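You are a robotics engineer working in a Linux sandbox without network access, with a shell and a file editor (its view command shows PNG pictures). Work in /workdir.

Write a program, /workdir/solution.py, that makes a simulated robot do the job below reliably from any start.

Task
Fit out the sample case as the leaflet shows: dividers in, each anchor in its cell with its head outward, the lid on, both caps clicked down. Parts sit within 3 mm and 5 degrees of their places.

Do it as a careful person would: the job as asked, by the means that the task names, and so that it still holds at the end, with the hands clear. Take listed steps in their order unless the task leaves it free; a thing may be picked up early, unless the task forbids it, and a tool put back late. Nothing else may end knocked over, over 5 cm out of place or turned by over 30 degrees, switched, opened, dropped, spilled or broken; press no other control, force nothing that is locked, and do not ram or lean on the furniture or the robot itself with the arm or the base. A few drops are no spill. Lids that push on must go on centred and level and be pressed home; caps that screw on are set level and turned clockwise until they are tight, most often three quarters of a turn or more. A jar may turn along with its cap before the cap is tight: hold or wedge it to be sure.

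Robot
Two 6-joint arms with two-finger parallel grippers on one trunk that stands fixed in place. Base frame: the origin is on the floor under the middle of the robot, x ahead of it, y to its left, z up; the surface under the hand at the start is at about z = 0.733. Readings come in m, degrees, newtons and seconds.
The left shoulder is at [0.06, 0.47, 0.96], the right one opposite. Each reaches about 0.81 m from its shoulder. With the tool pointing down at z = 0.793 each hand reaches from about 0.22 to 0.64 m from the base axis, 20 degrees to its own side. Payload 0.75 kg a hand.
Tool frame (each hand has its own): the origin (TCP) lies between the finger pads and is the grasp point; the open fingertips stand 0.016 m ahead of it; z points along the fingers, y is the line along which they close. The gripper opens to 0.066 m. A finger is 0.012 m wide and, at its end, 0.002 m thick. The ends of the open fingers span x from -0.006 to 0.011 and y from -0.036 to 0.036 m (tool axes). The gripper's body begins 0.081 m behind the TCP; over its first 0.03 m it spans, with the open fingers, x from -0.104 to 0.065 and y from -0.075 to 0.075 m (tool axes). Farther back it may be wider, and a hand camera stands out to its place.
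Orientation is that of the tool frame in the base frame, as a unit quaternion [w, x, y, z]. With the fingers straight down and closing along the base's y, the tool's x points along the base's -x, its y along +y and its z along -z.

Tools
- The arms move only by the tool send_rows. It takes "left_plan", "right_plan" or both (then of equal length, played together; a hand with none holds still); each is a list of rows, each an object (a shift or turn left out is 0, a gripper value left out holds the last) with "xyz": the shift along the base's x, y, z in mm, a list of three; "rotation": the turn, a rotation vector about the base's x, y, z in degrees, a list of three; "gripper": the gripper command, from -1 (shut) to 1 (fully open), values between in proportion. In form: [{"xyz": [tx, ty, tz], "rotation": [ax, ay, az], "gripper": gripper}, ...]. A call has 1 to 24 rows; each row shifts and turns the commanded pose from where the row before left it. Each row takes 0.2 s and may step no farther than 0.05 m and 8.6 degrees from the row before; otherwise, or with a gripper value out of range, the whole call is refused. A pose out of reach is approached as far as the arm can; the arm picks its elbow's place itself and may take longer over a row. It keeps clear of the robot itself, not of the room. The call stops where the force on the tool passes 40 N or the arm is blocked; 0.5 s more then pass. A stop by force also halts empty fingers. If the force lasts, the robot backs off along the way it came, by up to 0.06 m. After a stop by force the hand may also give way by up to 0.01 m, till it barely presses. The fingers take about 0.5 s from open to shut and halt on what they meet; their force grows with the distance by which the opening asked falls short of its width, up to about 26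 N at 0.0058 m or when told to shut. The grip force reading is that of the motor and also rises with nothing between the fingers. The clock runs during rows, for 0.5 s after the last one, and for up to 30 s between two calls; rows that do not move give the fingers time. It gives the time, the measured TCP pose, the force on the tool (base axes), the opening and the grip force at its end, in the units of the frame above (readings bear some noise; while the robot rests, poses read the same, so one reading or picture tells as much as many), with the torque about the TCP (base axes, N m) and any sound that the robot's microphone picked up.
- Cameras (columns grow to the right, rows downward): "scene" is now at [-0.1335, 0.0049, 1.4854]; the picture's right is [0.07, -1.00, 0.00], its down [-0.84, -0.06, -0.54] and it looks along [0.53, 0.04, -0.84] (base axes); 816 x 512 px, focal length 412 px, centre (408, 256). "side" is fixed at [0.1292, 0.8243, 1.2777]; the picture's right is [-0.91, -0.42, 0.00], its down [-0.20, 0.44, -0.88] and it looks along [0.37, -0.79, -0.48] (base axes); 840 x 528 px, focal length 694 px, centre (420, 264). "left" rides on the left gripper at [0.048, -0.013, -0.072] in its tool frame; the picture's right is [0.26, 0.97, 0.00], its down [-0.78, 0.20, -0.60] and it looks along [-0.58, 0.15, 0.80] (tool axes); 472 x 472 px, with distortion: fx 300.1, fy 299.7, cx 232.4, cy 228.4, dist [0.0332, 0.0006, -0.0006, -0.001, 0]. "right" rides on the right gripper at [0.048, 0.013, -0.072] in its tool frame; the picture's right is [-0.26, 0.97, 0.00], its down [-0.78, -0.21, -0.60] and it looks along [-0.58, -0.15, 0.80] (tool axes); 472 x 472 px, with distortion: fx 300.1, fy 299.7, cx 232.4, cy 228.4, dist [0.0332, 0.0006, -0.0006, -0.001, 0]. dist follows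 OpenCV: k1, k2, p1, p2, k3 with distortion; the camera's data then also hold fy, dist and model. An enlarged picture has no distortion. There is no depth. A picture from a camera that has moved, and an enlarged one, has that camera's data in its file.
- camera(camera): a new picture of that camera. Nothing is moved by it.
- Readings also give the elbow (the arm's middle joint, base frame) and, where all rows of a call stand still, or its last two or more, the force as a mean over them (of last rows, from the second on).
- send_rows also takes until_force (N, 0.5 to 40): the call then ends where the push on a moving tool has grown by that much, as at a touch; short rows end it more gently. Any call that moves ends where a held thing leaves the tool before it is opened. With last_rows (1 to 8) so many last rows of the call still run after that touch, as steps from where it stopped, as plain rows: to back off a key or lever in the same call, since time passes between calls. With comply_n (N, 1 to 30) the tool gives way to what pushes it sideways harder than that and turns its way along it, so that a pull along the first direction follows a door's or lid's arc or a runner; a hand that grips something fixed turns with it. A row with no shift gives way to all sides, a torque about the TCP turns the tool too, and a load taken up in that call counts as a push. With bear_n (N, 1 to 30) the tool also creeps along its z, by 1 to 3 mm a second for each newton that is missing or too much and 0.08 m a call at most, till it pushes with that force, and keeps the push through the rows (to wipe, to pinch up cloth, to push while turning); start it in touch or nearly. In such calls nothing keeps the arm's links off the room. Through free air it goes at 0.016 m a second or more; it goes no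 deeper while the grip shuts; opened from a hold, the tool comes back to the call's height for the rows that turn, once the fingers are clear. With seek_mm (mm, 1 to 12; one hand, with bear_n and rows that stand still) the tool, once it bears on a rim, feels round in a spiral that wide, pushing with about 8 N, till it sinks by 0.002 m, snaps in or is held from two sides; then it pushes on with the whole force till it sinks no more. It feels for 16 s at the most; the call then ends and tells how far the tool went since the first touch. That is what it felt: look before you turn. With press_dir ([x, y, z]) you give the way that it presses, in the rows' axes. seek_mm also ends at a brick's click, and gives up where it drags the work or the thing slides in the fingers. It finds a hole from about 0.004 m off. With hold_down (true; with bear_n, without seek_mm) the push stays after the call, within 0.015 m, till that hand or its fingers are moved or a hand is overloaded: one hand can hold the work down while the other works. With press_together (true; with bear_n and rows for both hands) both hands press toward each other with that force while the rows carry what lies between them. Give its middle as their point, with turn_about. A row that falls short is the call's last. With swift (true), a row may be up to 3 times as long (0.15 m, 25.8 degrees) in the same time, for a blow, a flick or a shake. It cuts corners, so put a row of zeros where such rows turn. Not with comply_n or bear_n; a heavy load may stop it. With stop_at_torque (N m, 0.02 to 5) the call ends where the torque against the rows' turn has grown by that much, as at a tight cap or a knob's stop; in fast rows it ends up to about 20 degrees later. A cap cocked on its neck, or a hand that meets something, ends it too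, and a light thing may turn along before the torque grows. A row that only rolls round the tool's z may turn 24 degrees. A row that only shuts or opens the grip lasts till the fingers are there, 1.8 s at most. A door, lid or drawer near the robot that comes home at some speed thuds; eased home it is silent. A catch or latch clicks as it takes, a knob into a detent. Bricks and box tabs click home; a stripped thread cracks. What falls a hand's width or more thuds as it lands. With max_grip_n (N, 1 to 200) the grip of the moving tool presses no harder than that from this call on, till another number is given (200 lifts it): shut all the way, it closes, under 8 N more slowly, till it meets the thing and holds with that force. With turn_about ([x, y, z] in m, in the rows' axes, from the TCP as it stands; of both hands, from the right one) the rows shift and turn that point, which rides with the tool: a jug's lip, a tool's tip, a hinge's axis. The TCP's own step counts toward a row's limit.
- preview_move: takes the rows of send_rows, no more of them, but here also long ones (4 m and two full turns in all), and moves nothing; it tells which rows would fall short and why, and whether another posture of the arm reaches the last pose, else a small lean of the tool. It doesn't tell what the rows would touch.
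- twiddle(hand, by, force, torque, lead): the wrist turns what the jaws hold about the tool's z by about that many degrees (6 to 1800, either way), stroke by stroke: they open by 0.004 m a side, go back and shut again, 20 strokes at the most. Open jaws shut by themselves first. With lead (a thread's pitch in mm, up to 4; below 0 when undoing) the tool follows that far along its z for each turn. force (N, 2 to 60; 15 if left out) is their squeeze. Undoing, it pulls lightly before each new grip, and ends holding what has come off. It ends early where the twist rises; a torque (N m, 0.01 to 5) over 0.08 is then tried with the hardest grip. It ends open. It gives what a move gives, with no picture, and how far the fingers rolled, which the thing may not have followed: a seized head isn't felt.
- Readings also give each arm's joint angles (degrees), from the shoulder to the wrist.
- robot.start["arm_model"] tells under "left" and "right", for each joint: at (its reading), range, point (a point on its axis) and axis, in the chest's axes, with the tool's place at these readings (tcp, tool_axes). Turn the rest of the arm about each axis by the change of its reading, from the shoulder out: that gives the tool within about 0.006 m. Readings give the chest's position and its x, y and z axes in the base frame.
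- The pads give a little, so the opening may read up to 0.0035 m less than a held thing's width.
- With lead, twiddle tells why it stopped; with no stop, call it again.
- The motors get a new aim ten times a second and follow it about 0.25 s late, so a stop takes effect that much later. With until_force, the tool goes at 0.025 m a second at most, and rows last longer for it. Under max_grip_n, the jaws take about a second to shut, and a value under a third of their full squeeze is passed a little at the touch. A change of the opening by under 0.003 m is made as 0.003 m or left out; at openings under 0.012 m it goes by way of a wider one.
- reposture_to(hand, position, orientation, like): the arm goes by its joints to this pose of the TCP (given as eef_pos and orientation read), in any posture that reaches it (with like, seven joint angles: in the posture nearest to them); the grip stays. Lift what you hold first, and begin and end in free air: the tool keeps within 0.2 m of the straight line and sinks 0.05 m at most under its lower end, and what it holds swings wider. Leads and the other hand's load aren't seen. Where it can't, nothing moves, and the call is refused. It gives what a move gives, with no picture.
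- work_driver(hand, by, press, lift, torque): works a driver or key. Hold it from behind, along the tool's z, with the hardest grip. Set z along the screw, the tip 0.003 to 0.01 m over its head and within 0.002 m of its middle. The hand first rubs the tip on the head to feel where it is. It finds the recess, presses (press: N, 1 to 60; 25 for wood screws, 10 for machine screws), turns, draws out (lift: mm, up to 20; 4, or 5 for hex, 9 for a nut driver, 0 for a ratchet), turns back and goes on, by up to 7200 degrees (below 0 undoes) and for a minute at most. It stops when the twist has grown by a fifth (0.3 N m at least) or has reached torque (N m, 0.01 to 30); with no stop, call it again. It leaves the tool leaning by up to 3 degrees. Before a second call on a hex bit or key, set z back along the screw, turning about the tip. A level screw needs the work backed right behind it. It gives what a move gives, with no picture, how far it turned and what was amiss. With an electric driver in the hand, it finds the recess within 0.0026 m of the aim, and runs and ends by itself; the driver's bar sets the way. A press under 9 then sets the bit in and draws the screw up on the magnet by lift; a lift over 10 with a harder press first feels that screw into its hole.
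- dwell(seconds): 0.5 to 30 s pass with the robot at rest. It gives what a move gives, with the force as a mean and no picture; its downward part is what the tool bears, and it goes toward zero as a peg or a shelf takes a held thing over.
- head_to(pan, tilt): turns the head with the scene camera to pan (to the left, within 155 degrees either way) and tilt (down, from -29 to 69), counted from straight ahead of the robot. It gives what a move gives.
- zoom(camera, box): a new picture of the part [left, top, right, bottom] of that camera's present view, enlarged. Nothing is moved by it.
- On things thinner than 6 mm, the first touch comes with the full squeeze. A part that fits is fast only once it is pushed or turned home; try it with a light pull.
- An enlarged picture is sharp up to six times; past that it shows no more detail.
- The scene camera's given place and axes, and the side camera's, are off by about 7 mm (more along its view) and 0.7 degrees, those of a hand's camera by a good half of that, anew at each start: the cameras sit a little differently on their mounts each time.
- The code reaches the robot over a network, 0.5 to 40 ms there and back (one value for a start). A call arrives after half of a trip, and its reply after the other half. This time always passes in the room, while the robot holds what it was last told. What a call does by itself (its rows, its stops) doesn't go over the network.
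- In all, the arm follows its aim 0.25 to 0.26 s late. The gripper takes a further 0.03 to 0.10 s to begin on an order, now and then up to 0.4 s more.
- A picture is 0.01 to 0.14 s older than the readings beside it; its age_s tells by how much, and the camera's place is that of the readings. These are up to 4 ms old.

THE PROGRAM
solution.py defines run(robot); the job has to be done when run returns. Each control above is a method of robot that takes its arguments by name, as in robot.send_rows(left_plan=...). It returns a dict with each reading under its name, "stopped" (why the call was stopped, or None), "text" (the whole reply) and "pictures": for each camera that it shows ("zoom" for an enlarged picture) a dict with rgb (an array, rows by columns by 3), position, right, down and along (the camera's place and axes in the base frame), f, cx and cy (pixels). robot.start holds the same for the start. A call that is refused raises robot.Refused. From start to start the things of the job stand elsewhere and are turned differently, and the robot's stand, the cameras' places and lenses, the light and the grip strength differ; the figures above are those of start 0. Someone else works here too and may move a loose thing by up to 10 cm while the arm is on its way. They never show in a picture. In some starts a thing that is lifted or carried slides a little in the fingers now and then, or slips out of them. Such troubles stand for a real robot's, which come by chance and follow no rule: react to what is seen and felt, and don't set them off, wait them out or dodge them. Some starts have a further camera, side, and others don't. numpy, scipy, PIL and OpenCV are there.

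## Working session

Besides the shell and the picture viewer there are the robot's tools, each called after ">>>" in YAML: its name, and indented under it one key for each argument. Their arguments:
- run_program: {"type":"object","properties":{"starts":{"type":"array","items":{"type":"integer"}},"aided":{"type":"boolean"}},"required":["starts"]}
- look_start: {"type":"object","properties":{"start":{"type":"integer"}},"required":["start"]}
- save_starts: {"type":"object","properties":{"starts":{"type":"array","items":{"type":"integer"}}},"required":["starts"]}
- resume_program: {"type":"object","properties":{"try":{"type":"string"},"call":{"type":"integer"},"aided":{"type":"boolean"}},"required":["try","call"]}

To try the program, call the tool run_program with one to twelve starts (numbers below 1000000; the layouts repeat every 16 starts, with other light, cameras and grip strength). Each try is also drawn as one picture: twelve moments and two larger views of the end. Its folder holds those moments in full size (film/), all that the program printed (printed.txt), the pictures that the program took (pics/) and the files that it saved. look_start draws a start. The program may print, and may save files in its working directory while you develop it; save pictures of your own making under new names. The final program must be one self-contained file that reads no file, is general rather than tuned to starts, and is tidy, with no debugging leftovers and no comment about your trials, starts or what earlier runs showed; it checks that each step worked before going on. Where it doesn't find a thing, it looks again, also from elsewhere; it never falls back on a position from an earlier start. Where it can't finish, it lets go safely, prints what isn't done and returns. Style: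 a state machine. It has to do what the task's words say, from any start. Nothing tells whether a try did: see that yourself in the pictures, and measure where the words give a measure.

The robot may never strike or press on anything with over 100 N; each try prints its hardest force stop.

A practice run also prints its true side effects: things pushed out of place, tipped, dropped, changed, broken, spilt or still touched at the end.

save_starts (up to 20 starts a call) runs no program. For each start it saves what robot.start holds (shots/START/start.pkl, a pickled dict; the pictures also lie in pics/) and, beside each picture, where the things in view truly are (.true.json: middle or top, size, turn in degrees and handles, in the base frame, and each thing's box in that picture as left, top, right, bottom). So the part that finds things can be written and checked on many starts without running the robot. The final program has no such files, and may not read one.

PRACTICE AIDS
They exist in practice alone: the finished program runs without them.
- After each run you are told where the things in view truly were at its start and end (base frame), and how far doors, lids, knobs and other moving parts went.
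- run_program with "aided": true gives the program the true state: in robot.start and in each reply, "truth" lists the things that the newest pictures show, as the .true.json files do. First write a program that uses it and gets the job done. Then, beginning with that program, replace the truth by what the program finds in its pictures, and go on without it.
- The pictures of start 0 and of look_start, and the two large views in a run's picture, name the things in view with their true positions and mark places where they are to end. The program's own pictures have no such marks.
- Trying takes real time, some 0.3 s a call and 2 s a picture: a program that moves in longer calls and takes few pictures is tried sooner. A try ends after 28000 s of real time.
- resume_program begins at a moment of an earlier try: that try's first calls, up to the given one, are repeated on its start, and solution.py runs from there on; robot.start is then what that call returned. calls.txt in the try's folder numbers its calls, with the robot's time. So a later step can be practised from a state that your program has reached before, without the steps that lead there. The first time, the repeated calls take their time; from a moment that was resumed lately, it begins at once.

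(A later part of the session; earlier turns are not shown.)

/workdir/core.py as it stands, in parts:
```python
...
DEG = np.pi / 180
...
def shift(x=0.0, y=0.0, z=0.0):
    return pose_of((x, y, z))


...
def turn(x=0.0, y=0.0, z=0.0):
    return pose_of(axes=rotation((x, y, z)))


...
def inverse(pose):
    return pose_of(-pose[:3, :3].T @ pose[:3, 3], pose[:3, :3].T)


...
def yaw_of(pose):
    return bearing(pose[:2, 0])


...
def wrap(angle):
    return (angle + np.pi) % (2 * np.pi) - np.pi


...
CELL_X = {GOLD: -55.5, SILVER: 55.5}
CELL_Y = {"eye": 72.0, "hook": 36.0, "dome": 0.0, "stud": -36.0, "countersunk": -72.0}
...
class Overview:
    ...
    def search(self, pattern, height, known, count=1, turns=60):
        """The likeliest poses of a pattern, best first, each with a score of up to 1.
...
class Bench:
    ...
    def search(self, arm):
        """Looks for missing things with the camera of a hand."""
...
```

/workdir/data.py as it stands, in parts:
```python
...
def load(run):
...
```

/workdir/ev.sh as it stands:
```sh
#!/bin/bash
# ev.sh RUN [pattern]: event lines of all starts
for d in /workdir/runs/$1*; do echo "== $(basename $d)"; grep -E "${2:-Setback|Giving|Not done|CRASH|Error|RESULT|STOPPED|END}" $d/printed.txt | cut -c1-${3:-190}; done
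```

```bash
cd /workdir && ./ev.sh 025 && for d in runs/025*; do echo $d; grep -E "INSPECT|TRUE" $d/printed.txt | tail -2 | cut -c1-260; done
```

```text
== 025_start112
Setback: the lid is not where it was.
1594 2278 RESULT undone []
1594 2278 END wall 4281 cpu 698
== 025_start113
1599 2458 RESULT undone []
1599 2458 END wall 4344 cpu 703
== 025_start114
Setback: the second cap is not where it was.
1690 2362 RESULT undone []
1690 2362 END wall 4445 cpu 732
== 025_start115
1420 1997 RESULT undone []
1420 1997 END wall 4111 cpu 644
== 025_start116
Setback: the right hand has not got hold of the first cap.
Setback: the right hand has not got hold of the first cap.
Setback: the cross divider does not go in.
Setback: the cross divider does not go in.
Setback: the cross divider does not go in.
Setback: the cross divider does not go in.
Setback: the cross divider does not go in.
Setback: the cross divider does not go in.
Setback: the right arm stopped: out of reach.
Setback: the right hand does not come free.
Setback: the right hand does not come free.
Setback: send_rows was refused: 1.3515151515151516 is not a number from -1 to 1.
Setback: send_rows was refused: 1.3515151515151516 is not a number from -1 to 1.
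Setback: send_rows was refused: 1.3515151515151516 is not a number from -1 to 1.
Setback: send_rows was refused: 1.3515151515151516 is not a number from -1 to 1.
Setback: send_rows was refused: 1.3515151515151516 is not a number from -1 to 1.
Setback: send_rows was refused: 1.3515151515151516 is not a number from -1 to 1.
Setback: send_rows was refused: 1.3515151515151516 is not a number from -1 to 1.
Setback: send_rows was refused: 1.3515151515151516 is not a number from -1 to 1.
Setback: send_rows was refused: 1.3515151515151516 is not a number from -1 to 1.
Setback: send_rows was refused: 1.3515151515151516 is not a number from -1 to 1.
Setback: send_rows was refused: 1.3515151515151516 is not a number from -1 to 1.
Setback: send_rows was refused: 1.3515151515151516 is not a number from -1 to 1.
Setback: send_rows was refused: 1.3515151515151516 is not a number from -1 to 1.
Setback: send_rows was refused: 1.3515151515151516 is not a number from -1 to 1.
Giving up: could not get past the setbacks with the lid.
Not done: lid, first cap, second cap.
2499 3706 RESULT undone ['lid', 'first cap', 'second cap']
2499 3706 END wall 6765 cpu 1592
== 025_start117
1394 1951 RESULT undone []
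1394 1951 END wall 3943 cpu 604
== 025_start118
1673 2433 RESULT undone []
1673 2433 END wall 4596 cpu 761
== 025_start119
1556 2248 RESULT undone []
1556 2248 END wall 4298 cpu 693
== 025_start120
 532  675    STOPPED stopped in row 2 (left hand): the force on the tool passed its limit at 40 N (the readings are from after the stop); the commanded pose is now the measured one
Setback: the left arm stopped: stopped in row 2 (left hand): the force on the tool passed its limit at 40 N (the readings are from after the stop); the commanded pose is now the measured one
1439 2069 RESULT undone []
1439 2069 END wall 4036 cpu 641
== 025_start121
Setback: the lid is not where it was.
1541 2213 RESULT undone []
1541 2213 END wall 4288 cpu 696
== 025_start122
Setback: the case is not where it was.
Setback: the left arm stopped: out of reach.
Setback: the silver dome anchor is not where it was.
Giving up: could not find the silver dome anchor.
Not done: silver dome anchor, silver stud anchor, silver countersunk anchor, lid, first cap, second cap.
1050 1481 RESULT undone ['silver dome anchor', 'silver stud anchor', 'silver countersunk anchor', 'lid', 'first cap', 'second cap']
1050 1481 END wall 2773 cpu 414
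== 025_start123
Setback: the left arm can't take the pose for the gold hook anchor.
1480 2204 RESULT undone []
1480 2204 END wall 4297 cpu 671
runs/025_start112
1593 2265 INSPECT x [ 0.9  0.3 -0.1  0.7 -0.  -0.4 -0.3 -0.2  0.  -0.7] y [ 0.4 -3.4 -1.3  0.4  0.2 -1.2  3.3  0.6 -0.   0.7] not seated [] [ 0.1  0.5 -0.   0.1  0.3  0. ] [-0.9 -0.1 -0.  -0.9 -0.1 -0. ] [0.8 0.1 0.  0.8 0.1 0. ]
1593 2265    TRUE x [ 0.5 -0.1 -0.5  0.7 -0.   0.5  0.7 -0.5 -0.2 -1. ] y [ 0.1 -3.7 -2.   0.1  0.  -1.   2.8  0.9 -0.1  0.9]
runs/025_start113
1598 2446 INSPECT x [-0.2 -0.5  0.4  0.5 -0.1 -0.1 -0.4  0.1 -0.3  0.5] y [-1.2 -3.5  0.  -2.1  0.2 -0.2  2.7  0.9 -2.   0.4] not seated [] [ 0.8 -0.5 -0.   0.8  0.3  0. ] [-0.9  0.1 -0.  -0.9  0.1 -0. ] [0.8 0.1 0.  0.8 0.1 0. ]
1598 2446    TRUE x [-1.2 -1.5  0.5  0.2 -0.3  0.7  0.3 -0.5  0.2  0.8] y [-1.  -3.8  0.  -2.   0.  -0.   2.8  1.  -2.  -0. ]
runs/025_start114
1689 2350 INSPECT x [ 0.   0.3  0.3  0.5  0.5  0.6 -0.  -0.7 -0.4  0.6] y [-0.4 -3.8 -0.3  1.2  1.2 -0.4  2.3  0.4 -0.2  0.4] not seated [] [ 0.3  0.4 -0.   0.3  0.8  0. ] [-0.7 -0.2  0.  -0.7 -0.2  0. ] [ 0.7 -0.1 -0.   0.7 -0.1 -0. ]
1689 2350    TRUE x [-0.1  0.6  1.   0.2  0.6  1.6  0.6 -0.2  0.2  0.5] y [-0.2 -3.2  0.4  2.   1.8  0.4  2.9  0.7  0.5  1.3]
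runs/025_start115
1419 1985 INSPECT x [ 0.5  0.   0.3  0.8  0.4  0.5 -0.8 -0.  -0.1  0.5] y [ 0.8 -2.9  0.7 -0.7  1.5 -0.2  3.7  0.6 -0.6  0.3] not seated [] [-0.7  0.7 -0.  -0.7  0.8  0. ] [0.6 0.2 0.  0.6 0.2 0. ] [-0.8 -0.1 -0.  -0.8 -0.1 -0. ]
1419 1985    TRUE x [-0.2 -0.6 -0.5  0.1 -0.3  0.7 -0.7 -0.5 -0.9 -0.3] y [ 1.  -2.8  1.  -1.   1.  -0.   3.8  1.  -0.1  1. ]
runs/025_start116
2474 3667 INSPECT x [0.3 0.3 1.4 1.1 0.1 0.3 0.6 0.4 0.6 0.2] y [-0.6 -3.6  0.9  0.2  1.4  0.1  2.5  0.5 -0.5 -0.1] not seated ['lid', 'first cap', 'second cap']
2474 3667    TRUE x [ 0.   0.   1.5  1.5 -0.5  1.   1.   0.5  0.5 -0.5] y [ 0.  -2.8  1.   1.   2.   0.   1.8  0.  -1.   0. ]
runs/025_start117
1393 1939 INSPECT x [ 0.1  0.1  0.4  0.2  0.6 -0.2 -0.1 -0.7 -0.6  0.4] y [-1.  -2.   0.1  0.1  0.4  0.6  3.2 -0.1  0.5  0.4] not seated [] [ 0.5 -0.7 -0.   0.5 -0.5  0. ] [-1.   0.1 -0.  -1.   0.1 -0. ] [0.5 0.2 0.  0.5 0.2 0. ]
1393 1939    TRUE x [ 0.5  0.2  0.5  0.2  0.9  1.5  1.3 -0.5 -0.7  0. ] y [-1.1 -1.9 -0.1 -0.1 -0.1  0.1  1.9 -0.9  0.1  0. ]
runs/025_start118
1672 2421 INSPECT x [-0.5  0.2  0.7  1.2 -0.  -0.1  0.3 -0.6  0.2  0.1] y [ 0.6 -2.7 -0.5  1.5  0.3 -0.1  3.1  1.7 -0.   0.2] not seated [] [ 0.3  0.1  0.   0.3 -0.6 -0. ] [0.8 0.3 0.  0.8 0.3 0. ] [-0.7  0.1 -0.  -0.7  0.1 -0. ]
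1672 2421    TRUE x [-1.9 -0.3  0.2  1.3  0.1 -0.5  0.6 -1.1 -0.4 -0.5] y [ 0.2 -2.9 -1.2  1.6  0.6  0.5  3.1  2.3  0.1  0.9]
runs/025_start119
1555 2237 INSPECT x [-0.3  0.4 -0.2 -0.5 -0.7 -0.6 -0.5  0.   0.4  0.5] y [-0.2 -2.8 -0.8  0.1 -0.3 -0.3  3.3  0.3 -0.5  0.2] not seated [] [-0.8  0.1  0.  -0.8  0.4 -0. ] [-1.  -0.1  0.  -1.  -0.1  0. ] [ 0.8 -0.  -0.   0.8 -0.  -0. ]
1555 2237    TRUE x [-0.9 -0.2 -0.7 -0.8 -0.9  0.4 -0.4 -0.3 -0.5 -0.6] y [ 0.1 -1.9 -0.1  0.8  0.6 -0.6  3.2  0.2 -0.9 -0.1]
runs/025_start120
1438 2057 INSPECT x [-0.5  0.5  1.7 -0.2  0.1 -0.5 -0.9 -0.4 -0.9  0.4] y [-0.7 -2.8  0.1 -1.3  0.4 -0.6  3.   0.  -0.3  0.2] not seated [] [-0.1  0.7 -0.  -0.1 -0.   0. ] [-1.  -0.1 -0.  -1.  -0.1 -0. ] [0.7 0.2 0.  0.7 0.2 0. ]
1438 2057    TRUE x [-1.4 -0.1  1.5 -0.2  1.   0.5 -0.3 -0.5 -0.2  1. ] y [-1.9 -3.7 -0.9 -2.   0.1 -1.   2.7 -0.1 -0.1 -0.1]
runs/025_start121
1540 2202 INSPECT x [-0.2  0.8  0.4 -0.4  1.1  0.1 -0.8 -0.  -0.5 -0.3] y [ 0.1 -2.9 -2.   0.5 -2.  -1.1  2.3  0.7  0.7  0.4] not seated [] [0.9 0.7 0.  0.9 0.7 0. ] [-0.9  0.1 -0.  -0.9  0.1 -0. ] [0.8 0.2 0.  0.8 0.2 0. ]
1540 2202    TRUE x [-1.3  0.7  0.3 -0.4  1.6  0.8  0.1 -0.4 -0.3 -0.1] y [ 0.  -2.9 -2.1  0.9 -1.3 -0.8  2.   1.1  1.1  1. ]
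runs/025_start122
1048 1481 INSPECT x [-0.2  0.2 -0.1 -0.4 -0.5  0.6  0.1] y [ 0.2 -2.4  1.5 -1.7  0.8 -2.5  3.2] not seated ['silver dome anchor', 'silver stud anchor', 'silver countersunk anchor', 'lid']
1048 1481    TRUE x [-0.5 -0.8 -0.5 -0.8 -1.   1.4  0.4] y [-0.  -1.8  2.  -1.1  0.9 -2.9  2.9]
runs/025_start123
1479 2192 INSPECT x [ 0.9  0.4 -0.9 -0.5 -2.1  1.5  0.3 -0.4 -0.4 -1.7] y [ 3.1  0.5  3.1 -3.4  3.1  1.7  4.1  3.2  0.8  2.3] not seated [] [ 0.7 -0.7 -0.   0.7  0.8  0. ] [-0.2  0.2  0.  -0.2  0.2  0. ] [0.9 0.3 0.  0.9 0.3 0. ]
1479 2192    TRUE x [ 0.3  0.6 -0.5 -0.2 -1.7  2.3  0.7 -0.4 -0.1 -0.7] y [ 3.   0.2  2.  -4.   2.   2.   3.8  3.   1.   2. ]
```

```bash
cd /workdir && ./ev.sh 025 "(SEATED|ROLLED|LAID) .* hook" 150 | head -120
```

```text
== 025_start112
  87  144 LAID gold hook anchor [ -0.2   5.6   6.7 -34.9  -3.2   1.5]
 127  202 LAID silver hook anchor [  0.9   2.6   3.  -24.1  -2.6   1.4]
 526  671 SEATED gold hook anchor [ 0.1 -1.8  0.1  0.1 -4.  -0.1] true [-0.2 -2.7  0.7] roll -87
 731  933 SEATED silver hook anchor [-0.1  2.1  0.1 -0.1  4.8 -0.1] true [0.7 2.8 0.7] roll -90
 868 1134 ROLLED gold hook anchor left 3.5 [ 0.1 -2.5] [-0.2 -2.7  0.7] -> [-0.6 -2.7] [-0.2 -2.7  0.7]
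 888 1166 ROLLED silver hook anchor left 3.5 [-0.4  3.7] [0.7 2.8 0.7] -> [-0.1  3.7] [0.7 2.8 0.7]
 983 1325 ROLLED gold hook anchor left 3.5 [ 0.1 -2.9] [-0.1 -3.7  0.7] -> [-0.8 -3.1] [-0.1 -3.7  0.7]
1012 1362 ROLLED silver hook anchor left 3.5 [-0.4  3.5] [0.7 2.8 0.7] -> [-0.1  3.3] [0.7 2.8 0.7]
1039 1413 ROLLED gold hook anchor left 3.5 [ 0.1 -2.8] [-0.1 -3.7  0.7] -> [-0.8 -3.1] [-0.1 -3.7  0.7]
1060 1441 ROLLED silver hook anchor left 3.5 [-0.5  3.5] [0.7 2.8 0.7] -> [-0.2  3.3] [0.7 2.8 0.7]
1088 1493 ROLLED gold hook anchor left 3.5 [ 0.1 -2.8] [-0.1 -3.7  0.7] -> [-0.7 -3.1] [-0.1 -3.7  0.7]
1128 1543 ROLLED silver hook anchor left 3.5 [-0.5  3.5] [0.7 2.8 0.7] -> [-0.2  3.3] [0.7 2.8 0.7]
1153 1592 ROLLED gold hook anchor left 3.5 [-0.  -2.8] [-0.1 -3.7  0.7] -> [-0.7 -3.1] [-0.1 -3.7  0.7]
1171 1617 ROLLED silver hook anchor left 3.5 [-0.5  3.5] [0.7 2.8 0.7] -> [-0.2  3.3] [0.7 2.8 0.7]
1206 1678 ROLLED gold hook anchor left 3.5 [ 0.1 -2.8] [-0.1 -3.7  0.7] -> [-0.8 -3.1] [-0.1 -3.7  0.7]
1224 1704 ROLLED silver hook anchor left 3.5 [-0.5  3.5] [0.7 2.8 0.7] -> [-0.2  3.3] [0.7 2.8 0.7]
1250 1753 ROLLED gold hook anchor left 3.5 [ 0.1 -2.8] [-0.1 -3.7  0.7] -> [-0.9 -3.1] [-0.1 -3.7  0.7]
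1278 1789 ROLLED silver hook anchor left 3.5 [-0.5  3.5] [0.7 2.8 0.7] -> [-0.2  3.3] [0.7 2.8 0.7]
1306 1839 ROLLED gold hook anchor left 3.5 [ 0.  -2.8] [-0.1 -3.7  0.7] -> [-0.8 -3.1] [-0.1 -3.7  0.7]
1334 1874 ROLLED silver hook anchor left 3.5 [-0.5  3.5] [0.7 2.8 0.7] -> [-0.2  3.3] [0.7 2.8 0.7]
== 025_start113
 464  628 LAID gold hook anchor [-0.   0.7  0.9  0.4 -1.4  1.2]
 498  672 SEATED gold hook anchor [-0.7 -2.2  0.  -0.7 -4.2 -0. ] true [-1.5 -3.8 -0.3] roll -84
 672  911 LAID silver hook anchor [  0.1   0.9   1.1 -22.9  -1.7   0.9]
 716  982 SEATED silver hook anchor [-0.4  1.7  0.1 -0.5  4.  -0.1] true [0.3 2.8 0.7] roll -90
 864 1206 ROLLED gold hook anchor left 3.5 [-0.8 -3.2] [-1.5 -3.8  0.7] -> [-0.8 -3.4] [-1.5 -3.8  0.7]
 967 1364 ROLLED silver hook anchor right 3.5 [-0.5  2.8] [0.3 2.8 0.7] -> [-0.5  2.8] [0.3 2.8 0.7]
 994 1418 ROLLED gold hook anchor left 3.5 [-0.7 -3.1] [-1.5 -3.8  0.7] -> [-0.8 -3.4] [-1.5 -3.8  0.7]
1020 1467 ROLLED silver hook anchor right 3.5 [-0.4  3.1] [0.3 2.8 0.7] -> [-0.5  2.8] [0.3 2.8 0.7]
1049 1524 ROLLED gold hook anchor left 3.5 [-0.7 -3.2] [-1.5 -3.8  0.7] -> [-0.7 -3.4] [-1.5 -3.8  0.7]
1079 1579 ROLLED silver hook anchor right 3.5 [-0.4  3.1] [0.3 2.8 0.7] -> [-0.5  2.9] [0.3 2.8 0.7]
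1111 1641 ROLLED gold hook anchor left 3.5 [-0.7 -3.1] [-1.5 -3.8  0.7] -> [-0.7 -3.4] [-1.5 -3.8  0.7]
1139 1693 ROLLED silver hook anchor right 3.5 [-0.4  3.1] [0.3 2.8 0.7] -> [-0.4  2.8] [0.3 2.8 0.7]
1172 1756 ROLLED gold hook anchor left 3.5 [-0.7 -3.2] [-1.5 -3.8  0.7] -> [-0.8 -3.4] [-1.5 -3.8  0.7]
1196 1804 ROLLED silver hook anchor right 3.5 [-0.4  3.1] [0.3 2.8 0.7] -> [-0.4  2.9] [0.3 2.8 0.7]
1222 1858 ROLLED gold hook anchor left 3.5 [-0.6 -3.2] [-1.5 -3.8  0.7] -> [-0.7 -3.4] [-1.5 -3.8  0.7]
1248 1906 ROLLED silver hook anchor right 3.5 [-0.4  3.1] [0.3 2.8 0.7] -> [-0.4  2.9] [0.3 2.8 0.7]
1276 1961 ROLLED gold hook anchor left 3.5 [-0.6 -3.1] [-1.5 -3.8  0.7] -> [-0.6 -3.4] [-1.5 -3.8 -0.3]
1307 2015 ROLLED silver hook anchor right 3.5 [-0.4  3.1] [0.3 2.8 0.7] -> [-0.5  2.8] [0.3 2.8 0.7]
1343 2080 ROLLED gold hook anchor left 3.5 [-0.6 -3.3] [-1.5 -3.8 -0.3] -> [-0.8 -3.3] [-1.5 -3.8 -0.3]
1369 2128 ROLLED silver hook anchor right 3.5 [-0.4  3.1] [0.3 2.8 0.7] -> [-0.5  2.8] [0.3 2.8 0.7]
== 025_start114
  89  139 LAID gold hook anchor [-0.9  4.5  5.5 -6.7 -3.5  2.7]
 639  796 SEATED gold hook anchor [ 0.1 -2.9  0.   0.1 -6.1 -0. ] true [-1.2 -4.4 -0.3] roll -81
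 860 1085 LAID silver hook anchor [  0.8   4.    4.6 -27.6  -1.4   0.7]
 900 1139 SEATED silver hook anchor [ 0.1  1.3  0.1  0.1  3.6 -0.1] true [-0.4  2.8  0.7] roll -89
1071 1374 ROLLED gold hook anchor left 3.5 [-0.  -4.3] [-0.2 -4.3  0.7] -> [ 0.4 -3.9] [-0.2 -4.3  0.7]
1127 1455 ROLLED silver hook anchor left 3.5 [0.4 2.2] [-0.2  1.8  0.7] -> [0.2 2.3] [-0.2  1.8  0.7]
1177 1543 ROLLED gold hook anchor left 3.5 [ 0.1 -4.1] [-1.2 -4.4  0.7] -> [ 0.2 -4. ] [-1.2 -4.4  0.7]
1199 1578 ROLLED silver hook anchor left 3.5 [-0.   2.1] [-0.2  1.8  0.7] -> [-0.2  2.3] [-0.2  1.8  0.7]
1226 1626 ROLLED gold hook anchor left 3.5 [-0.  -4.1] [-1.2 -4.4  0.7] -> [ 0.2 -4. ] [-1.2 -4.4  0.7]
1246 1660 ROLLED silver hook anchor left 3.5 [-0.1  2.1] [-0.2  1.8  0.7] -> [-0.2  2.3] [-0.2  1.8  0.7]
1279 1714 ROLLED gold hook anchor left 3.5 [ 0.  -4.1] [-1.2 -4.4  0.7] -> [ 0.2 -4. ] [-1.2 -4.4  0.7]
1299 1747 ROLLED silver hook anchor left 3.5 [0.  2.1] [-0.2  1.8  0.7] -> [-0.1  2.3] [-0.2  1.8  0.7]
1325 1791 ROLLED gold hook anchor left 3.5 [ 0.  -4.2] [-1.2 -4.4  0.7] -> [ 0.4 -4. ] [-1.2 -4.4  0.7]
1345 1822 ROLLED silver hook anchor left 3.5 [-0.   2.1] [-0.2  1.8  0.7] -> [-0.1  2.3] [-0.2  1.8  0.7]
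1370 1865 ROLLED gold hook anchor left 3.5 [ 0.  -4.1] [-1.2 -4.4  0.7] -> [ 0.4 -4. ] [-1.2 -4.4  0.7]
1389 1895 ROLLED silver hook anchor left 3.5 [-0.   2.1] [-0.2  1.8  0.7] -> [-0.1  2.3] [-0.2  1.8  0.7]
1416 1941 ROLLED gold hook anchor left 3.5 [-0.  -4.2] [-1.2 -4.4  0.7] -> [ 0.3 -4. ] [-1.2 -4.4  0.7]
1435 1973 ROLLED silver hook anchor left 3.5 [-0.   2.1] [-0.2  1.8  0.7] -> [-0.1  2.3] [-0.2  1.8  0.7]
1466 2024 ROLLED gold hook anchor left 3.5 [ 0.  -4.2] [-1.2 -4.4  0.7] -> [ 0.2 -4. ] [-1.2 -4.4  0.7]
1486 2055 ROLLED silver hook anchor left 3.5 [0.  2.1] [-0.2  1.8  0.7] -> [-0.1  2.2] [-0.2  1.8  0.7]
== 025_start115
 460  582 LAID gold hook anchor [ -1.1   4.1   5.1 -35.   -3.6   1.7]
 502  631 SEATED gold hook anchor [-0.3 -2.   0.  -0.2 -3.9 -0. ] true [-0.5 -3.8 -0.3] roll -84
 653  846 LAID silver hook anchor [  0.1   5.2   6.2 -34.3  -3.4   1.6]
 684  888 SEATED silver hook anchor [-0.8  2.5  0.1 -0.8  4.9 -0.1] true [-0.7  2.8 -0.3] roll -89
 802 1061 ROLLED gold hook anchor left 3.5 [-0.4 -2.5] [-0.6 -2.8  0.7] -> [-0.5 -2.3] [-0.6 -2.8  0.7]
 854 1145 ROLLED silver hook anchor left 3.5 [-0.8  3.3] [-0.7  2.8  0.7] -> [-0.8  3.7] [-0.7  2.8  0.7]
 911 1248 ROLLED gold hook anchor left 3.5 [-0.3 -2.5] [-0.6 -2.8  0.7] -> [-0.5 -2.4] [-0.6 -2.8  0.7]
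 930 1274 ROLLED silver hook anchor left 3.5 [-0.7  3.9] [-0.7  3.8 -0.3] -> [-0.7  4. ] [-0.7  3.8 -0.3]
 955 1312 ROLLED gold hook anchor left 3.5 [-0.3 -2.4] [-0.6 -2.8  0.7] -> [-0.5 -2.3] [-0.6 -2.8  0.7]
 976 1339 ROLLED silver hook anchor left 3.5 [-0.7  3.9] [-0.7  3.8 -0.3] -> [-0.8  4. ] [-0.7  3.8 -0.3]
 999 1375 ROLLED gold hook anchor left 3.5 [-0.4 -2.4] [-0.6 -2.8  0.7] -> [-0.5 -2.3] [-0.6 -2.8  0.7]
1018 1400 ROLLED silver hook anchor left 3.5 [-0.7  3.9] [-0.7  3.8 -0.3] -> [-0.6  4. ] [-0.7  3.8 -0.3]
1041 1436 ROLLED gold hook anchor left 3.5 [-0.3 -2.4] [-0.6 -2.8  0.7] -> [-0.4 -2.3] [-0.6 -2.8  0.7]
1062 1464 ROLLED silver hook anchor left 3.5 [-0.8  3.9] [-0.7  3.8 -0.3] -> [-0.8  4. ] [-0.7  3.8 -0.3]
1094 1512 ROLLED gold hook anchor left 3.5 [-0.3 -2.4] [-0.6 -2.8  0.7] -> [-0.5 -2.3] [-0.6 -2.8  0.7]
1114 1539 ROLLED silver hook anchor left 3.5 [-0.7  3.9] [-0.7  3.8 -0.3] -> [-0.6  4. ] [-0.7  3.8 -0.3]
1139 1578 ROLLED gold hook anchor left 3.5 [-0.4 -2.4] [-0.6 -2.8  0.7] -> [-0.4 -2.3] [-0.6 -2.8  0.7]
1158 1604 ROLLED silver hook anchor left 3.5 [-0.7  3.9] [-0.7  3.8 -0.3] -> [-0.7  4. ] [-0.7  3.8 -0.3]
1182 1641 ROLLED gold hook anchor left 3.5 [-0.4 -2.4] [-0.6 -2.8  0.7] -> [-0.3 -2.5] [-0.6 -2.8 -0.3]
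1208 1673 ROLLED silver hook anchor left 3.5 [-0.7  3.9] [-0.7  3.8 -0.3] -> [-0.8  4. ] [-0.7  3.8 -0.3]
== 025_start116
1592 2320 LAID gold hook anchor [  0.7   4.8   5.7 -27.7  -2.3   1.2]
1619 2357 SEATED gold hook anchor [ 0.2 -2.4  0.   0.2 -4.1 -0. ] true [ 0.  -2.8  0.7] roll -80
1810 2625 LAID silver hook anchor [ -0.6   5.1   6.2 -31.7  -3.    1.4]
1838 2660 SEATED silver hook anchor [ 0.8  1.8  0.   0.8  3.4 -0. ] true [1.  1.8 0.7] roll -81
1971 2866 ROLLED gold hook anchor left 3.5 [ 0.3 -3.6] [ 0.  -2.8  0.7] -> [ 0.3 -3.3] [ 0.  -2.8  0.7]
2015 2932 ROLLED silver hook anchor left 3.5 [0.9 2.6] [1.  1.8 0.7] -> [0.7 2.4] [1.  1.8 0.7]
2072 3018 ROLLED gold hook anchor left 3.5 [ 0.3 -3.7] [ 0.  -2.8  0.7] -> [ 0.3 -3.5] [ 0.  -2.8  0.7]
2091 3049 ROLLED silver hook anchor left 3.5 [0.8 2.2] [1.  1.8 0.7] -> [0.7 2.4] [ 1.   1.8 -0.3]
2120 3099 ROLLED gold hook anchor left 3.5 [ 0.3 -3.7] [ 0.  -2.8  0.7] -> [ 0.4 -3.6] [ 0.  -2.8  0.7]
2140 3130 ROLLED silver hook anchor left 3.5 [0.7 2.5] [ 1.   1.8 -0.3] -> [0.7 2.4] [ 1.   1.8 -0.3]
2171 3182 ROLLED gold hook anchor left 3.5 [ 0.3 -3.7] [ 0.  -2.8  0.7] -> [ 0.3 -3.6] [ 0.  -2.8  0.7]
2190 3212 ROLLED silver hook anchor left 3.5 [0.7 2.5] [ 1.   1.8 -0.3] -> [0.7 2.4] [ 1.   1.8 -0.3]
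2215 3257 ROLLED gold hook anchor left 3.5 [ 0.3 -3.8] [ 0.  -2.8  0.7] -> [ 0.3 -3.6] [ 0.  -2.8  0.7]
2234 3288 ROLLED silver hook anchor left 3.5 [0.7 2.4] [ 1.   1.8 -0.3] -> [0.7 2.4] [ 1.   1.8 -0.3]
2265 3339 ROLLED gold hook anchor left 3.5 [ 0.3 -3.8] [ 0.  -2.8  0.7] -> [ 0.4 -3.6] [ 0.  -2.8  0.7]
2285 3373 ROLLED silver hook anchor left 3.5 [0.7 2.4] [ 1.   1.8 -0.3] -> [0.7 2.3] [ 1.   1.8 -0.3]
2310 3418 ROLLED gold hook anchor left 3.5 [ 0.3 -3.8] [ 0.  -2.8  0.7] -> [ 0.3 -3.6] [ 0.  -2.8  0.7]
2329 3449 ROLLED silver hook anchor left 3.5 [0.7 2.4] [ 1.   1.8 -0.3] -> [0.7 2.4] [ 1.   1.8 -0.3]
2355 3496 ROLLED gold hook anchor left 3.5 [ 0.3 -3.8] [ 0.  -2.8  0.7] -> [ 0.4 -3.5] [ 0.  -2.8  0.7]
2374 3527 ROLLED silver hook anchor left 3.5 [0.7 2.5] [ 1.   1.8 -0.3] -> [0.7 2.3] [ 1.   1.8 -0.3]
== 025_start117
 536  667 LAID gold hook anchor [ 0.3  0.3  0.3 -8.6 -0.8  0.6]
 581  728 SEATED gold hook anchor [ 0.  -1.2  0.1  0.  -2.9 -0.1] true [ 0.2 -1.9  0.7] roll -89
 734  953 LAID silver hook anchor [ 1.   1.3  1.4  0.8 -0.6  0.5]
 778 1020 SEATED silver hook anchor [-0.1  2.2  0.1 -0.1  4.5 -0.1] true [0.4 2.9 0.7] roll -90
 980 1307 ROLLED silver hook anchor left 3.5 [-0.1  3.2] [0.4 2.9 0.7] -> [0.1 3.4] [0.4 2.9 0.7]
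1041 1401 ROLLED silver hook anchor left 3.5 [0.  3.3] [0.4 2.9 0.7] -> [0.1 3.3] [0.4 2.9 0.7]
1066 1440 ROLLED silver hook anchor left 3.5 [-0.   3.4] [0.4 2.9 0.7] -> [0.1 3.3] [0.4 2.9 0.7]
1092 1480 ROLLED silver hook anchor left 3.5 [0.  3.4] [0.4 2.9 0.7] -> [0.1 3.3] [0.4 2.9 0.7]
1116 1518 ROLLED silver hook anchor left 3.5 [0.  3.4] [0.4 2.9 0.7] -> [0.2 3.3] [0.4 2.9 0.7]
1140 1557 ROLLED silver hook anchor left 3.5 [0.  3.4] [0.4 2.9 0.7] -> [0.2 3.3] [0.4 2.9 0.7]
1163 1594 ROLLED silver hook anchor left 3.5 [0.1 3.4] [0.4 2.9 0.7] -> [0.2 3.4] [0.4 2.9 0.7]
1193 1639 ROLLED silver hook anchor left 3.5 [0.1 3.4] [0.4 2.9 0.7] -> [0.  3.3] [0.4 2.9 0.7]
== 025_start118
  83  135 LAID gold hook anchor [ -1.    4.1   5.  -28.   -2.1   1. ]
```

```bash
cd /workdir && sed -n 95,212p src/20_models.py; ls runs/025_start115 | head -5; ls runs/025_start115 | wc -l; cat tmp/t30.py tmp/t22.py
```

```text
    return np.roll(rings, axis, axis=1)


def plate(outline):
    return np.array([[x, y, z] for x, z in outline for y in (-1.5, 1.5)], float)


def case_shape():
    inner_x, inner_y, heights = CASE_X - WALL, CASE_Y - WALL, (FLOOR, RIM)
    pieces = [(WOOD, box((-CASE_X, CASE_X), (-CASE_Y, CASE_Y), (0, FLOOR - 0.1))),
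              (FELT, box((-inner_x - 3, inner_x + 3), (-inner_y - 3, inner_y + 3), (1, FLOOR)))]
    stops = (-inner_y - 5,) + GROOVES + (inner_y + 5,)
    for s in (-1, 1):
        pieces += [(WOOD, box((-CASE_X, CASE_X), (s * (inner_y + 3), s * CASE_Y), heights)),
                   (WOOD, box((s * (inner_x + 3), s * CASE_X), (-CASE_Y, CASE_Y), heights)),
                   (WOOD, box((s * CASE_X, s * (PIN_X + 9)), (-12, 12), (0, RIM))),
                   (BRASS, lathe([(RIM, 4), (PIN_TOP - 1.5, 4), (PIN_TOP, 2.5)], 2) + [s * PIN_X, 0, 0])]
        pieces += [(WOOD, box((t * 1.9, t * inner_x), (s * inner_y, s * (inner_y + 3)), heights))
                   for t in (-1, 1)]
        pieces += [(WOOD, box((s * inner_x, s * (inner_x + 3)), (a + 1.9, b - 1.9), heights))
                   for a, b in zip(stops, stops[1:])]
    return Shape(pieces)


def divider_shape(colour, half, slots, slots_up):
    """A divider along x, with the middle of its lower edge at the origin."""
    top, middle = DIVIDER_HEIGHT, DIVIDER_HEIGHT / 2
    outlines = [[(-half, middle), (-half, 1.5), (1.5 - half, 0), (half - 1.5, 0), (half, 1.5), (half, middle)]]
    stops = (-half - 1.9,) + slots + (half + 1.9,)
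    for a, b in zip(stops, stops[1:]):
        a, b = a + 1.9, b - 1.9
        outlines.append([(a, middle), (a, top - 2.5), (a + 1.5, top), (b - 1.5, top), (b, top - 2.5), (b, middle)])
    return Shape([(colour, plate([(x, z if slots_up else top - z) for x, z in outline])) for outline in outlines])


def rack_shape():
    """The rack's slots run along x; the cross divider's slot lies at its -y end."""
    pieces = [(RACK, box((-75, 75), (-64, 64), (0, RACK_FLOOR)))]
    stops = [-66] + [RACK_PITCH * i for i in range(-2, 3)] + [66]
    for x, (a, b) in itertools.product((-60, 60), zip(stops, stops[1:])):
        pieces.append((RACK, box((x - 10, x + 10), (a + 2, b - 2), (RACK_FLOOR, RACK_FLOOR + 9))))
    return Shape(pieces)


def lid_shape():
    pieces = [(BLACK, box((-HANDLE_X, HANDLE_X), (-HANDLE_Y, HANDLE_Y), (LID_PANE, HANDLE_TOP)))]
    for s in (-1, 1):
        pieces.append((RED, box((-LID_X, LID_X), (s * (LID_Y - LID_FRAME), s * LID_Y), (0, LID_HEIGHT))))
        pieces += [(RED, box((s * (LID_X - LID_FRAME), s * LID_X), (t * 14, t * LID_Y), (0, LID_HEIGHT)))
                   for t in (-1, 1)]
    return Shape(pieces)


def cap_shape():
    return Shape([(BLACK, lathe([(0, CAP_RADIUS), (CAP_HEIGHT - 2.5, CAP_RADIUS), (CAP_HEIGHT, 7)], 2, 32))])


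def anchor_shape(metal, head):
    """An anchor along x, with its middle at the origin and its head toward +x."""
    at, tail = WASHER_AT[head], -49.5 if head in ("eye", "hook") else -49.0
    solids = [lathe([(tail, SLEEVE_RADIUS), (tail + 12, 5.5)], 0),
              lathe([(tail + 12, SLEEVE_RADIUS), (at, SLEEVE_RADIUS)], 0)]
    if head == "countersunk":
        solids.append(lathe([(at - 6, SLEEVE_RADIUS), (at, WASHER_RADIUS), (at + 2, WASHER_RADIUS)], 0))
    else:
        solids += [lathe([(at, WASHER_RADIUS), (at + 2.2, WASHER_RADIUS)], 0),
                   lathe([(at + 2.2, 9.0), (at + 10, 9.0)], 0, 12)]
    if head == "stud":
        solids.append(lathe([(41, 4.7), (47.5, 4.7), (49, 3.5)], 0, 12))
    elif head == "dome":
        solids.append(lathe([(37, 8), (41, 8), (44, 7.4), (46.6, 5.7), (48.4, 3.1), (49, 0.8)], 0, 12))
    elif head != "countersunk":
        solids.append(lathe([(20, 3.5), (25, 3.5)], 0, 8))
        section = lathe([(0, 3.3)], 0, 10) + [0, -10.5, 0]
        angles = np.linspace(-60, 170, 11) if head == "hook" else np.linspace(0, 360, 16)
        rings = [apply(shift(x=34.7) @ turn(z=(a + 90) * DEG), section) for a in angles]
        solids += [np.vstack(pair) for pair in zip(rings, rings[1:])]
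    return Shape([(metal, solid) for solid in solids])


def lying_anchor(head, roll):
    """The pose of an anchor that rests on its tail and its washer, over the spot under its middle. roll: degrees."""
    slope = (WASHER_RADIUS - SLEEVE_RADIUS) / (WASHER_AT[head] + 49)
    return shift(z=SLEEVE_RADIUS + 49 * slope) @ turn(y=-np.arctan(slope)) @ turn(x=roll * DEG)


def finger_shape(side, colour, margin=0.0):
    """A finger in the tool's axes, with the inner edge of its tip at y = 0."""
    sections = [(-margin, 0.5, 10.4, 0.0, 2.0), (52, -18.3, 20.8, 5.2, 24.6)]
    if margin:
        sections += [(62, -31, 26, 6.0, 31), (80, -31, 26, 7.5, 31)]
    return Shape([(colour, np.vstack([box((x0 - margin, x1 + margin), (side * (y0 - margin), side * (y1 + margin)),
                                          [FINGERTIP - h]) for h, x0, x1, y0, y1 in sections]))])


def palm_shape():
    return Shape([(UNKNOWN, box((-22, 22), (-78, 78), (-95, -66))),
                  (UNKNOWN, box((-38, 38), (-30, 30), (-225, -90))),
                  (UNKNOWN, box((-118, -30), (-24, 24), (-132, -86))),
                  (UNKNOWN, box((22, 66), (-24, 24), (-115, -69)))])


def forearm_shape():
    """From the wrist, at the origin, along x to the elbow."""
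    return Shape([(UNKNOWN, box((-30, 320), (-40, 40), (-35, 35)))])


def platform_shape():
    """The plate on which the arms stand, in the base frame."""
    return Shape([(UNKNOWN, box((-60, 178), (-640, 640), (790, 833)))])


def leaflet_shape():
    """The board leans toward +x. Only its lower part is seen against the table."""
    return Shape([(colour, apply(turn(y=32 * DEG), box((0, 4), (-212, 212), heights)))
                  for colour, heights in ((PAPER, (0, 110)), (UNKNOWN, (110, 304)))])


calls.txt
film
film.png
log.pkl
o0031.jpg
265
import pickle,sys,numpy as np
from core import *
log=pickle.load(open(f'runs/{sys.argv[1]}/log.pkl','rb'))
a=int(sys.argv[2])
def tpose(t): return shift(*np.array(t['centre']) * 1000) @ turn(z=t['yaw'] * DEG)
t=0;last=None
for i,(n,k,o) in enumerate(log):
    t=o.get('time',t)
    if i<a: continue
    if o.get('heard'): print(i,int(t),'HEARD',o['heard'])
    T={x['name']:x for x in o.get('truth') or []}
    if 'wooden sample case' in T and o.get('pictures'):
        C=tpose(T['wooden sample case'])
        s=[]
        for m in ('gold','silver'):
            for h in CELL_Y:
                nm=f'{m} {h} anchor'
                s.append('%2d'%round((inverse(C)@tpose(T[nm]))[1,3]-CELL_Y[h]) if nm in T else ' .')
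        s=' '.join(s)+' case %s %s'%(T['wooden sample case']['centre'],T['wooden sample case']['yaw'])
        if s!=last and k.get('camera')=='scene': print(i,int(t),k.get('camera'),s); last=s
import pickle,sys,numpy as np
np.set_printoptions(precision=1,suppress=True,linewidth=220)
log=pickle.load(open(f'runs/{sys.argv[1]}/log.pkl','rb'))
a,b=int(sys.argv[2]),int(sys.argv[3])
for i in range(a,b+1):
    n,k,o=log[i]
    if n=='send_rows':
        s='left' if 'left_plan' in k else 'right'; P=k[s+'_plan']
        X=np.array([r.get('xyz',[0,0,0]) for r in P]); R=np.array([r.get('rotation',[0,0,0]) for r in P])
        print(i,'%.1f'%o['time'],s[0],len(P),'cmd',X.sum(0),R.sum(0),'1st',X[0],[r['gripper'] for r in P if 'gripper' in r],'->',np.array(o[s+'_eef_pos'])*1000,'F',o[s+'_force'],'gap',o[s+'_finger_gap'],o['stopped'] and o['stopped'][:60])
    else:
        T={x['name']:x for x in o.get('truth') or []}
        if k.get('camera')=='scene': print(i,n,[(T[x]['centre'],T[x]['yaw'],T[x].get('tilt'),T[x]['foot_top_z']) for x in ['wooden sample case']+sys.argv[4:] if x in T])
```

View /workdir/runs/025_start115/film.png

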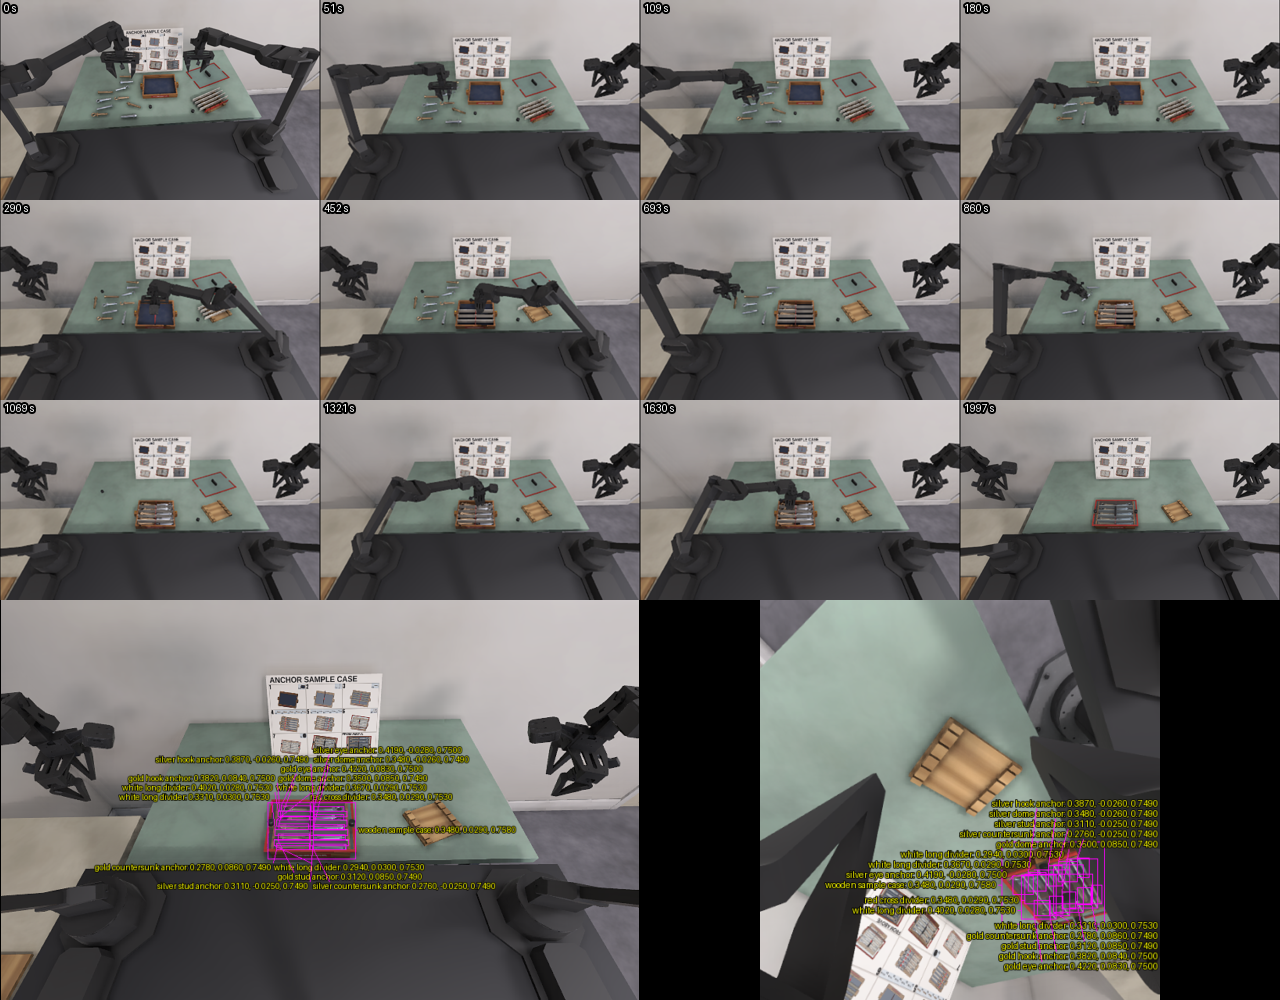

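```bash
cd /workdir && cat > tmp/t35.py <<'EOF'
import pickle,sys,numpy as np
log=pickle.load(open(f'runs/{sys.argv[1]}/log.pkl','rb'))
name=sys.argv[2]; last=None; t=0
for i,(n,k,o) in enumerate(log):
    t=o.get('time',t)
    for x in o.get('truth') or []:
        if x['name']==name:
            s={k:v for k,v in x.items() if k not in('name','box','boxes','camera')}
            if s!=last: print(i,int(t),s); last=s
            break
EOF
./py tmp/t35.py 025_start115 "gold hook anchor" | cut -c1-260 | head -40; ./py tmp/t35.py 025_start115 "gold eye anchor" | cut -c1-260 | (head -2; tail -3); grep -n "SEAT lid" -B8 runs/025_start115/printed.txt | cut -c1-150 | head -20
```

```text
0 0 {'centre': [0.442, 0.226, 0.744], 'size': [0.024, 0.029, 0.099], 'yaw': 95.0, 'tilt': 85, 'foot_top_z': [0.728, 0.76]}
448 561 {'centre': [0.442, 0.226, 0.744], 'size': [0.024, 0.029, 0.099], 'yaw': 94.0, 'tilt': 85, 'foot_top_z': [0.728, 0.76]}
449 563 {'centre': [0.441, 0.226, 0.767], 'size': [0.024, 0.029, 0.099], 'yaw': 95.0, 'tilt': 85, 'foot_top_z': [0.751, 0.783]}
450 564 {'centre': [0.441, 0.226, 0.812], 'size': [0.024, 0.029, 0.099], 'yaw': 93.0, 'tilt': 85, 'foot_top_z': [0.796, 0.828]}
451 570 {'centre': [0.384, 0.28, 0.816], 'size': [0.024, 0.029, 0.099], 'yaw': -83.0, 'tilt': 86, 'foot_top_z': [0.796, 0.837]}
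452 575 {'centre': [0.307, 0.329, 0.789], 'size': [0.024, 0.029, 0.099], 'yaw': -172.0, 'tilt': 85, 'foot_top_z': [0.766, 0.812]}
453 576 {'centre': [0.306, 0.329, 0.758], 'size': [0.024, 0.029, 0.099], 'yaw': -172.0, 'tilt': 85, 'foot_top_z': [0.735, 0.781]}
456 579 {'centre': [0.306, 0.329, 0.744], 'size': [0.024, 0.029, 0.099], 'yaw': -171.0, 'tilt': 85, 'foot_top_z': [0.721, 0.767]}
457 580 {'centre': [0.313, 0.33, 0.743], 'size': [0.024, 0.029, 0.099], 'yaw': -172.0, 'tilt': 85, 'foot_top_z': [0.724, 0.763]}
458 582 {'centre': [0.313, 0.33, 0.744], 'size': [0.024, 0.029, 0.099], 'yaw': -171.0, 'tilt': 85, 'foot_top_z': [0.725, 0.763]}
474 598 {'centre': [0.313, 0.33, 0.743], 'size': [0.024, 0.029, 0.099], 'yaw': -171.0, 'tilt': 85, 'foot_top_z': [0.724, 0.763]}
475 600 {'centre': [0.314, 0.331, 0.769], 'size': [0.024, 0.029, 0.099], 'yaw': -171.0, 'tilt': 85, 'foot_top_z': [0.749, 0.788]}
476 601 {'centre': [0.314, 0.331, 0.814], 'size': [0.024, 0.029, 0.099], 'yaw': -170.0, 'tilt': 86, 'foot_top_z': [0.795, 0.833]}
477 607 {'centre': [0.357, 0.208, 0.816], 'size': [0.024, 0.029, 0.099], 'yaw': -86.0, 'tilt': 85, 'foot_top_z': [0.795, 0.836]}
478 612 {'centre': [0.387, 0.086, 0.791], 'size': [0.024, 0.029, 0.099], 'yaw': 1.0, 'tilt': 85, 'foot_top_z': [0.77, 0.813]}
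480 612 {'centre': [0.387, 0.086, 0.791], 'size': [0.024, 0.029, 0.099], 'yaw': 1.0, 'tilt': 85, 'foot_top_z': [0.769, 0.813]}
482 615 {'centre': [0.386, 0.087, 0.786], 'size': [0.024, 0.029, 0.099], 'yaw': 0.0, 'tilt': 85, 'foot_top_z': [0.765, 0.808]}
483 617 {'centre': [0.385, 0.085, 0.785], 'size': [0.024, 0.029, 0.099], 'yaw': 1.0, 'tilt': 85, 'foot_top_z': [0.764, 0.807]}
490 623 {'centre': [0.386, 0.084, 0.761], 'size': [0.024, 0.029, 0.099], 'yaw': 0.0, 'tilt': 85, 'foot_top_z': [0.74, 0.783]}
494 626 {'centre': [0.385, 0.084, 0.759], 'size': [0.024, 0.029, 0.099], 'yaw': 0.0, 'tilt': 85, 'foot_top_z': [0.738, 0.78]}
498 629 {'centre': [0.382, 0.084, 0.749], 'size': [0.024, 0.029, 0.099], 'yaw': 0.0, 'tilt': 85, 'foot_top_z': [0.731, 0.768]}
562 718 {'centre': [0.383, 0.084, 0.75], 'size': [0.024, 0.029, 0.099], 'yaw': 0.0, 'tilt': 85, 'foot_top_z': [0.731, 0.769]}
773 1020 {'centre': [0.382, 0.084, 0.75], 'size': [0.024, 0.029, 0.099], 'yaw': 0.0, 'tilt': 85, 'foot_top_z': [0.731, 0.769]}
1178 1639 {'centre': [0.382, 0.084, 0.749], 'size': [0.024, 0.029, 0.099], 'yaw': 0.0, 'tilt': 85, 'foot_top_z': [0.731, 0.768]}
1253 1756 {'centre': [0.382, 0.084, 0.75], 'size': [0.024, 0.029, 0.099], 'yaw': 0.0, 'tilt': 85, 'foot_top_z': [0.731, 0.769]}
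0 0 {'centre': [0.323, 0.351, 0.744], 'size': [0.024, 0.028, 0.099], 'yaw': 92.0, 'tilt': 85, 'foot_top_z': [0.728, 0.76]}
416 525 {'centre': [0.322, 0.351, 0.744], 'size': [0.024, 0.028, 0.099], 'yaw': 94.0, 'tilt': 85, 'foot_top_z': [0.728, 0.76]}
799-1204 1671   go [392. -16.  49.] miss [ 0.8 -1.3  2.2  0.1 -0.1  0.2]
800-1205 1673   go [392. -18.  73.] miss [ 1.2 -1.  -0.2 -0.1 -0.1  0.3]
801-1208 1673 look l silver hook anchor 0.85 0.92 0.89 0.92 0.96 0.69 dh [-0.3  0.1 -0.4  0.1  0.   0. ]
802-1208 1673 ROLLED silver hook anchor left 3.5 [-0.7  3.9] [-0.7  3.8 -0.3] -> [-0.8  4. ] [-0.7  3.8 -0.3]
803-1209 1677   go [393. -19.  83.] miss [ 0.3 -0.3 -2.5  0.1  0.3  0. ]
804-1210 1680   go [353.  85. 290.] miss [ 0.1 -0.  -0.2 -0.2 -0.   0.1]
805-1213 1680 INSPECT x [ 0.4 -0.2 -0.1  0.6  0.2  0.5 -0.8 -0.  -0.2  0.5] y [ 1.1 -2.7  1.  -0.4  1.7 -0.   4.   0.7 -0.4  0.7] not seated ['lid', '
806-1213 1680    TRUE x [-0.2 -0.6  0.5  0.1  0.7  0.7 -0.7 -0.5  0.1 -0.2] y [ 1.  -2.8  1.  -1.   1.  -0.   3.8  1.  -0.  -0. ]
807:1213 1680 SEAT lid right [24. -0.] roll 0
```

```bash
cd /workdir && cat > tmp/t36.py <<'EOF'
# roll history of anchors from truth: t36 RUNglob regex
import pickle,sys,glob,re,numpy as np
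from core import *
def tpose(t): return shift(*np.array(t['centre']) * 1000) @ turn(z=t['yaw'] * DEG)
for d in sorted(glob.glob(f'runs/{sys.argv[1]}*')):
    try: log=pickle.load(open(d+'/log.pkl','rb'))
    except Exception: continue
    ev=[(int(l.split()[0]),' '.join(l.split()[2:5])) for l in open(d+'/printed.txt') if re.search(r'SEAT lid|SEAT first|CLICKED',l)]
    print('==',d,ev)
    for m in ('gold','silver'):
      for h in CELL_Y:
        nm=f'{m} {h} anchor'
        if not re.search(sys.argv[2],nm): continue
        out=[];last=None;C=None
        for i,(n,k,o) in enumerate(log):
            T={x['name']:x for x in o.get('truth') or []}
            if 'wooden sample case' in T: C=tpose(T['wooden sample case'])
            if nm in T and C is not None:
                L=inverse(C)@tpose(T[nm])
                if abs(L[0,3]-CELL_X[m])<8 and abs(L[1,3]-CELL_Y[h])<10 and L[2,3]<-6:
                    dev=wrap(yaw_of(L)-np.pi*(CELL_X[m]<0)); roll=np.arctan2(np.sin(dev)*0.085,np.cos(dev))/DEG
                    s=(round(L[1,3]-CELL_Y[h]),round(roll))
                    if last is None or abs(s[1]-last[1])>1+abs(s[1])*0.25 or abs(s[0]-last[0])>1: out.append('%d:%d/%d'%(i,*s)); last=s
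        print('  ',nm[:11],' '.join(out)[:330])
EOF
./py tmp/t36.py 024 hook; ./py tmp/t36.py 023 hook; ./py tmp/t36.py 025 eye | grep -v ==
```

```text
== runs/024_start1 [(1355, 'SEAT lid right'), (1378, 'SEAT lid right'), (1497, 'SEAT first cap'), (1568, 'CLICKED first cap'), (1647, 'CLICKED second cap')]
== runs/023_start10 [(170, 'SEAT lid right'), (213, 'SEAT lid left'), (262, 'SEAT lid left'), (342, 'SEAT lid left'), (387, 'SEAT lid left'), (435, 'SEAT lid left')]Traceback (most recent call last):
  File "/workdir/tmp/t36.py", line 20, in <module>
    if abs(L[0,3]-CELL_X[m])<8 and abs(L[1,3]-CELL_Y[h])<10 and L[2,3]<-6:
                  ~~~~~~^^^
KeyError: 'gold'
Traceback (most recent call last):
  File "/workdir/tmp/t36.py", line 20, in <module>
    if abs(L[0,3]-CELL_X[m])<8 and abs(L[1,3]-CELL_Y[h])<10 and L[2,3]<-6:
                  ~~~~~~^^^
KeyError: 'gold'
Traceback (most recent call last):
  File "/workdir/tmp/t36.py", line 20, in <module>
    if abs(L[0,3]-CELL_X[m])<8 and abs(L[1,3]-CELL_Y[h])<10 and L[2,3]<-6:
                  ~~~~~~^^^
KeyError: 'gold'
```

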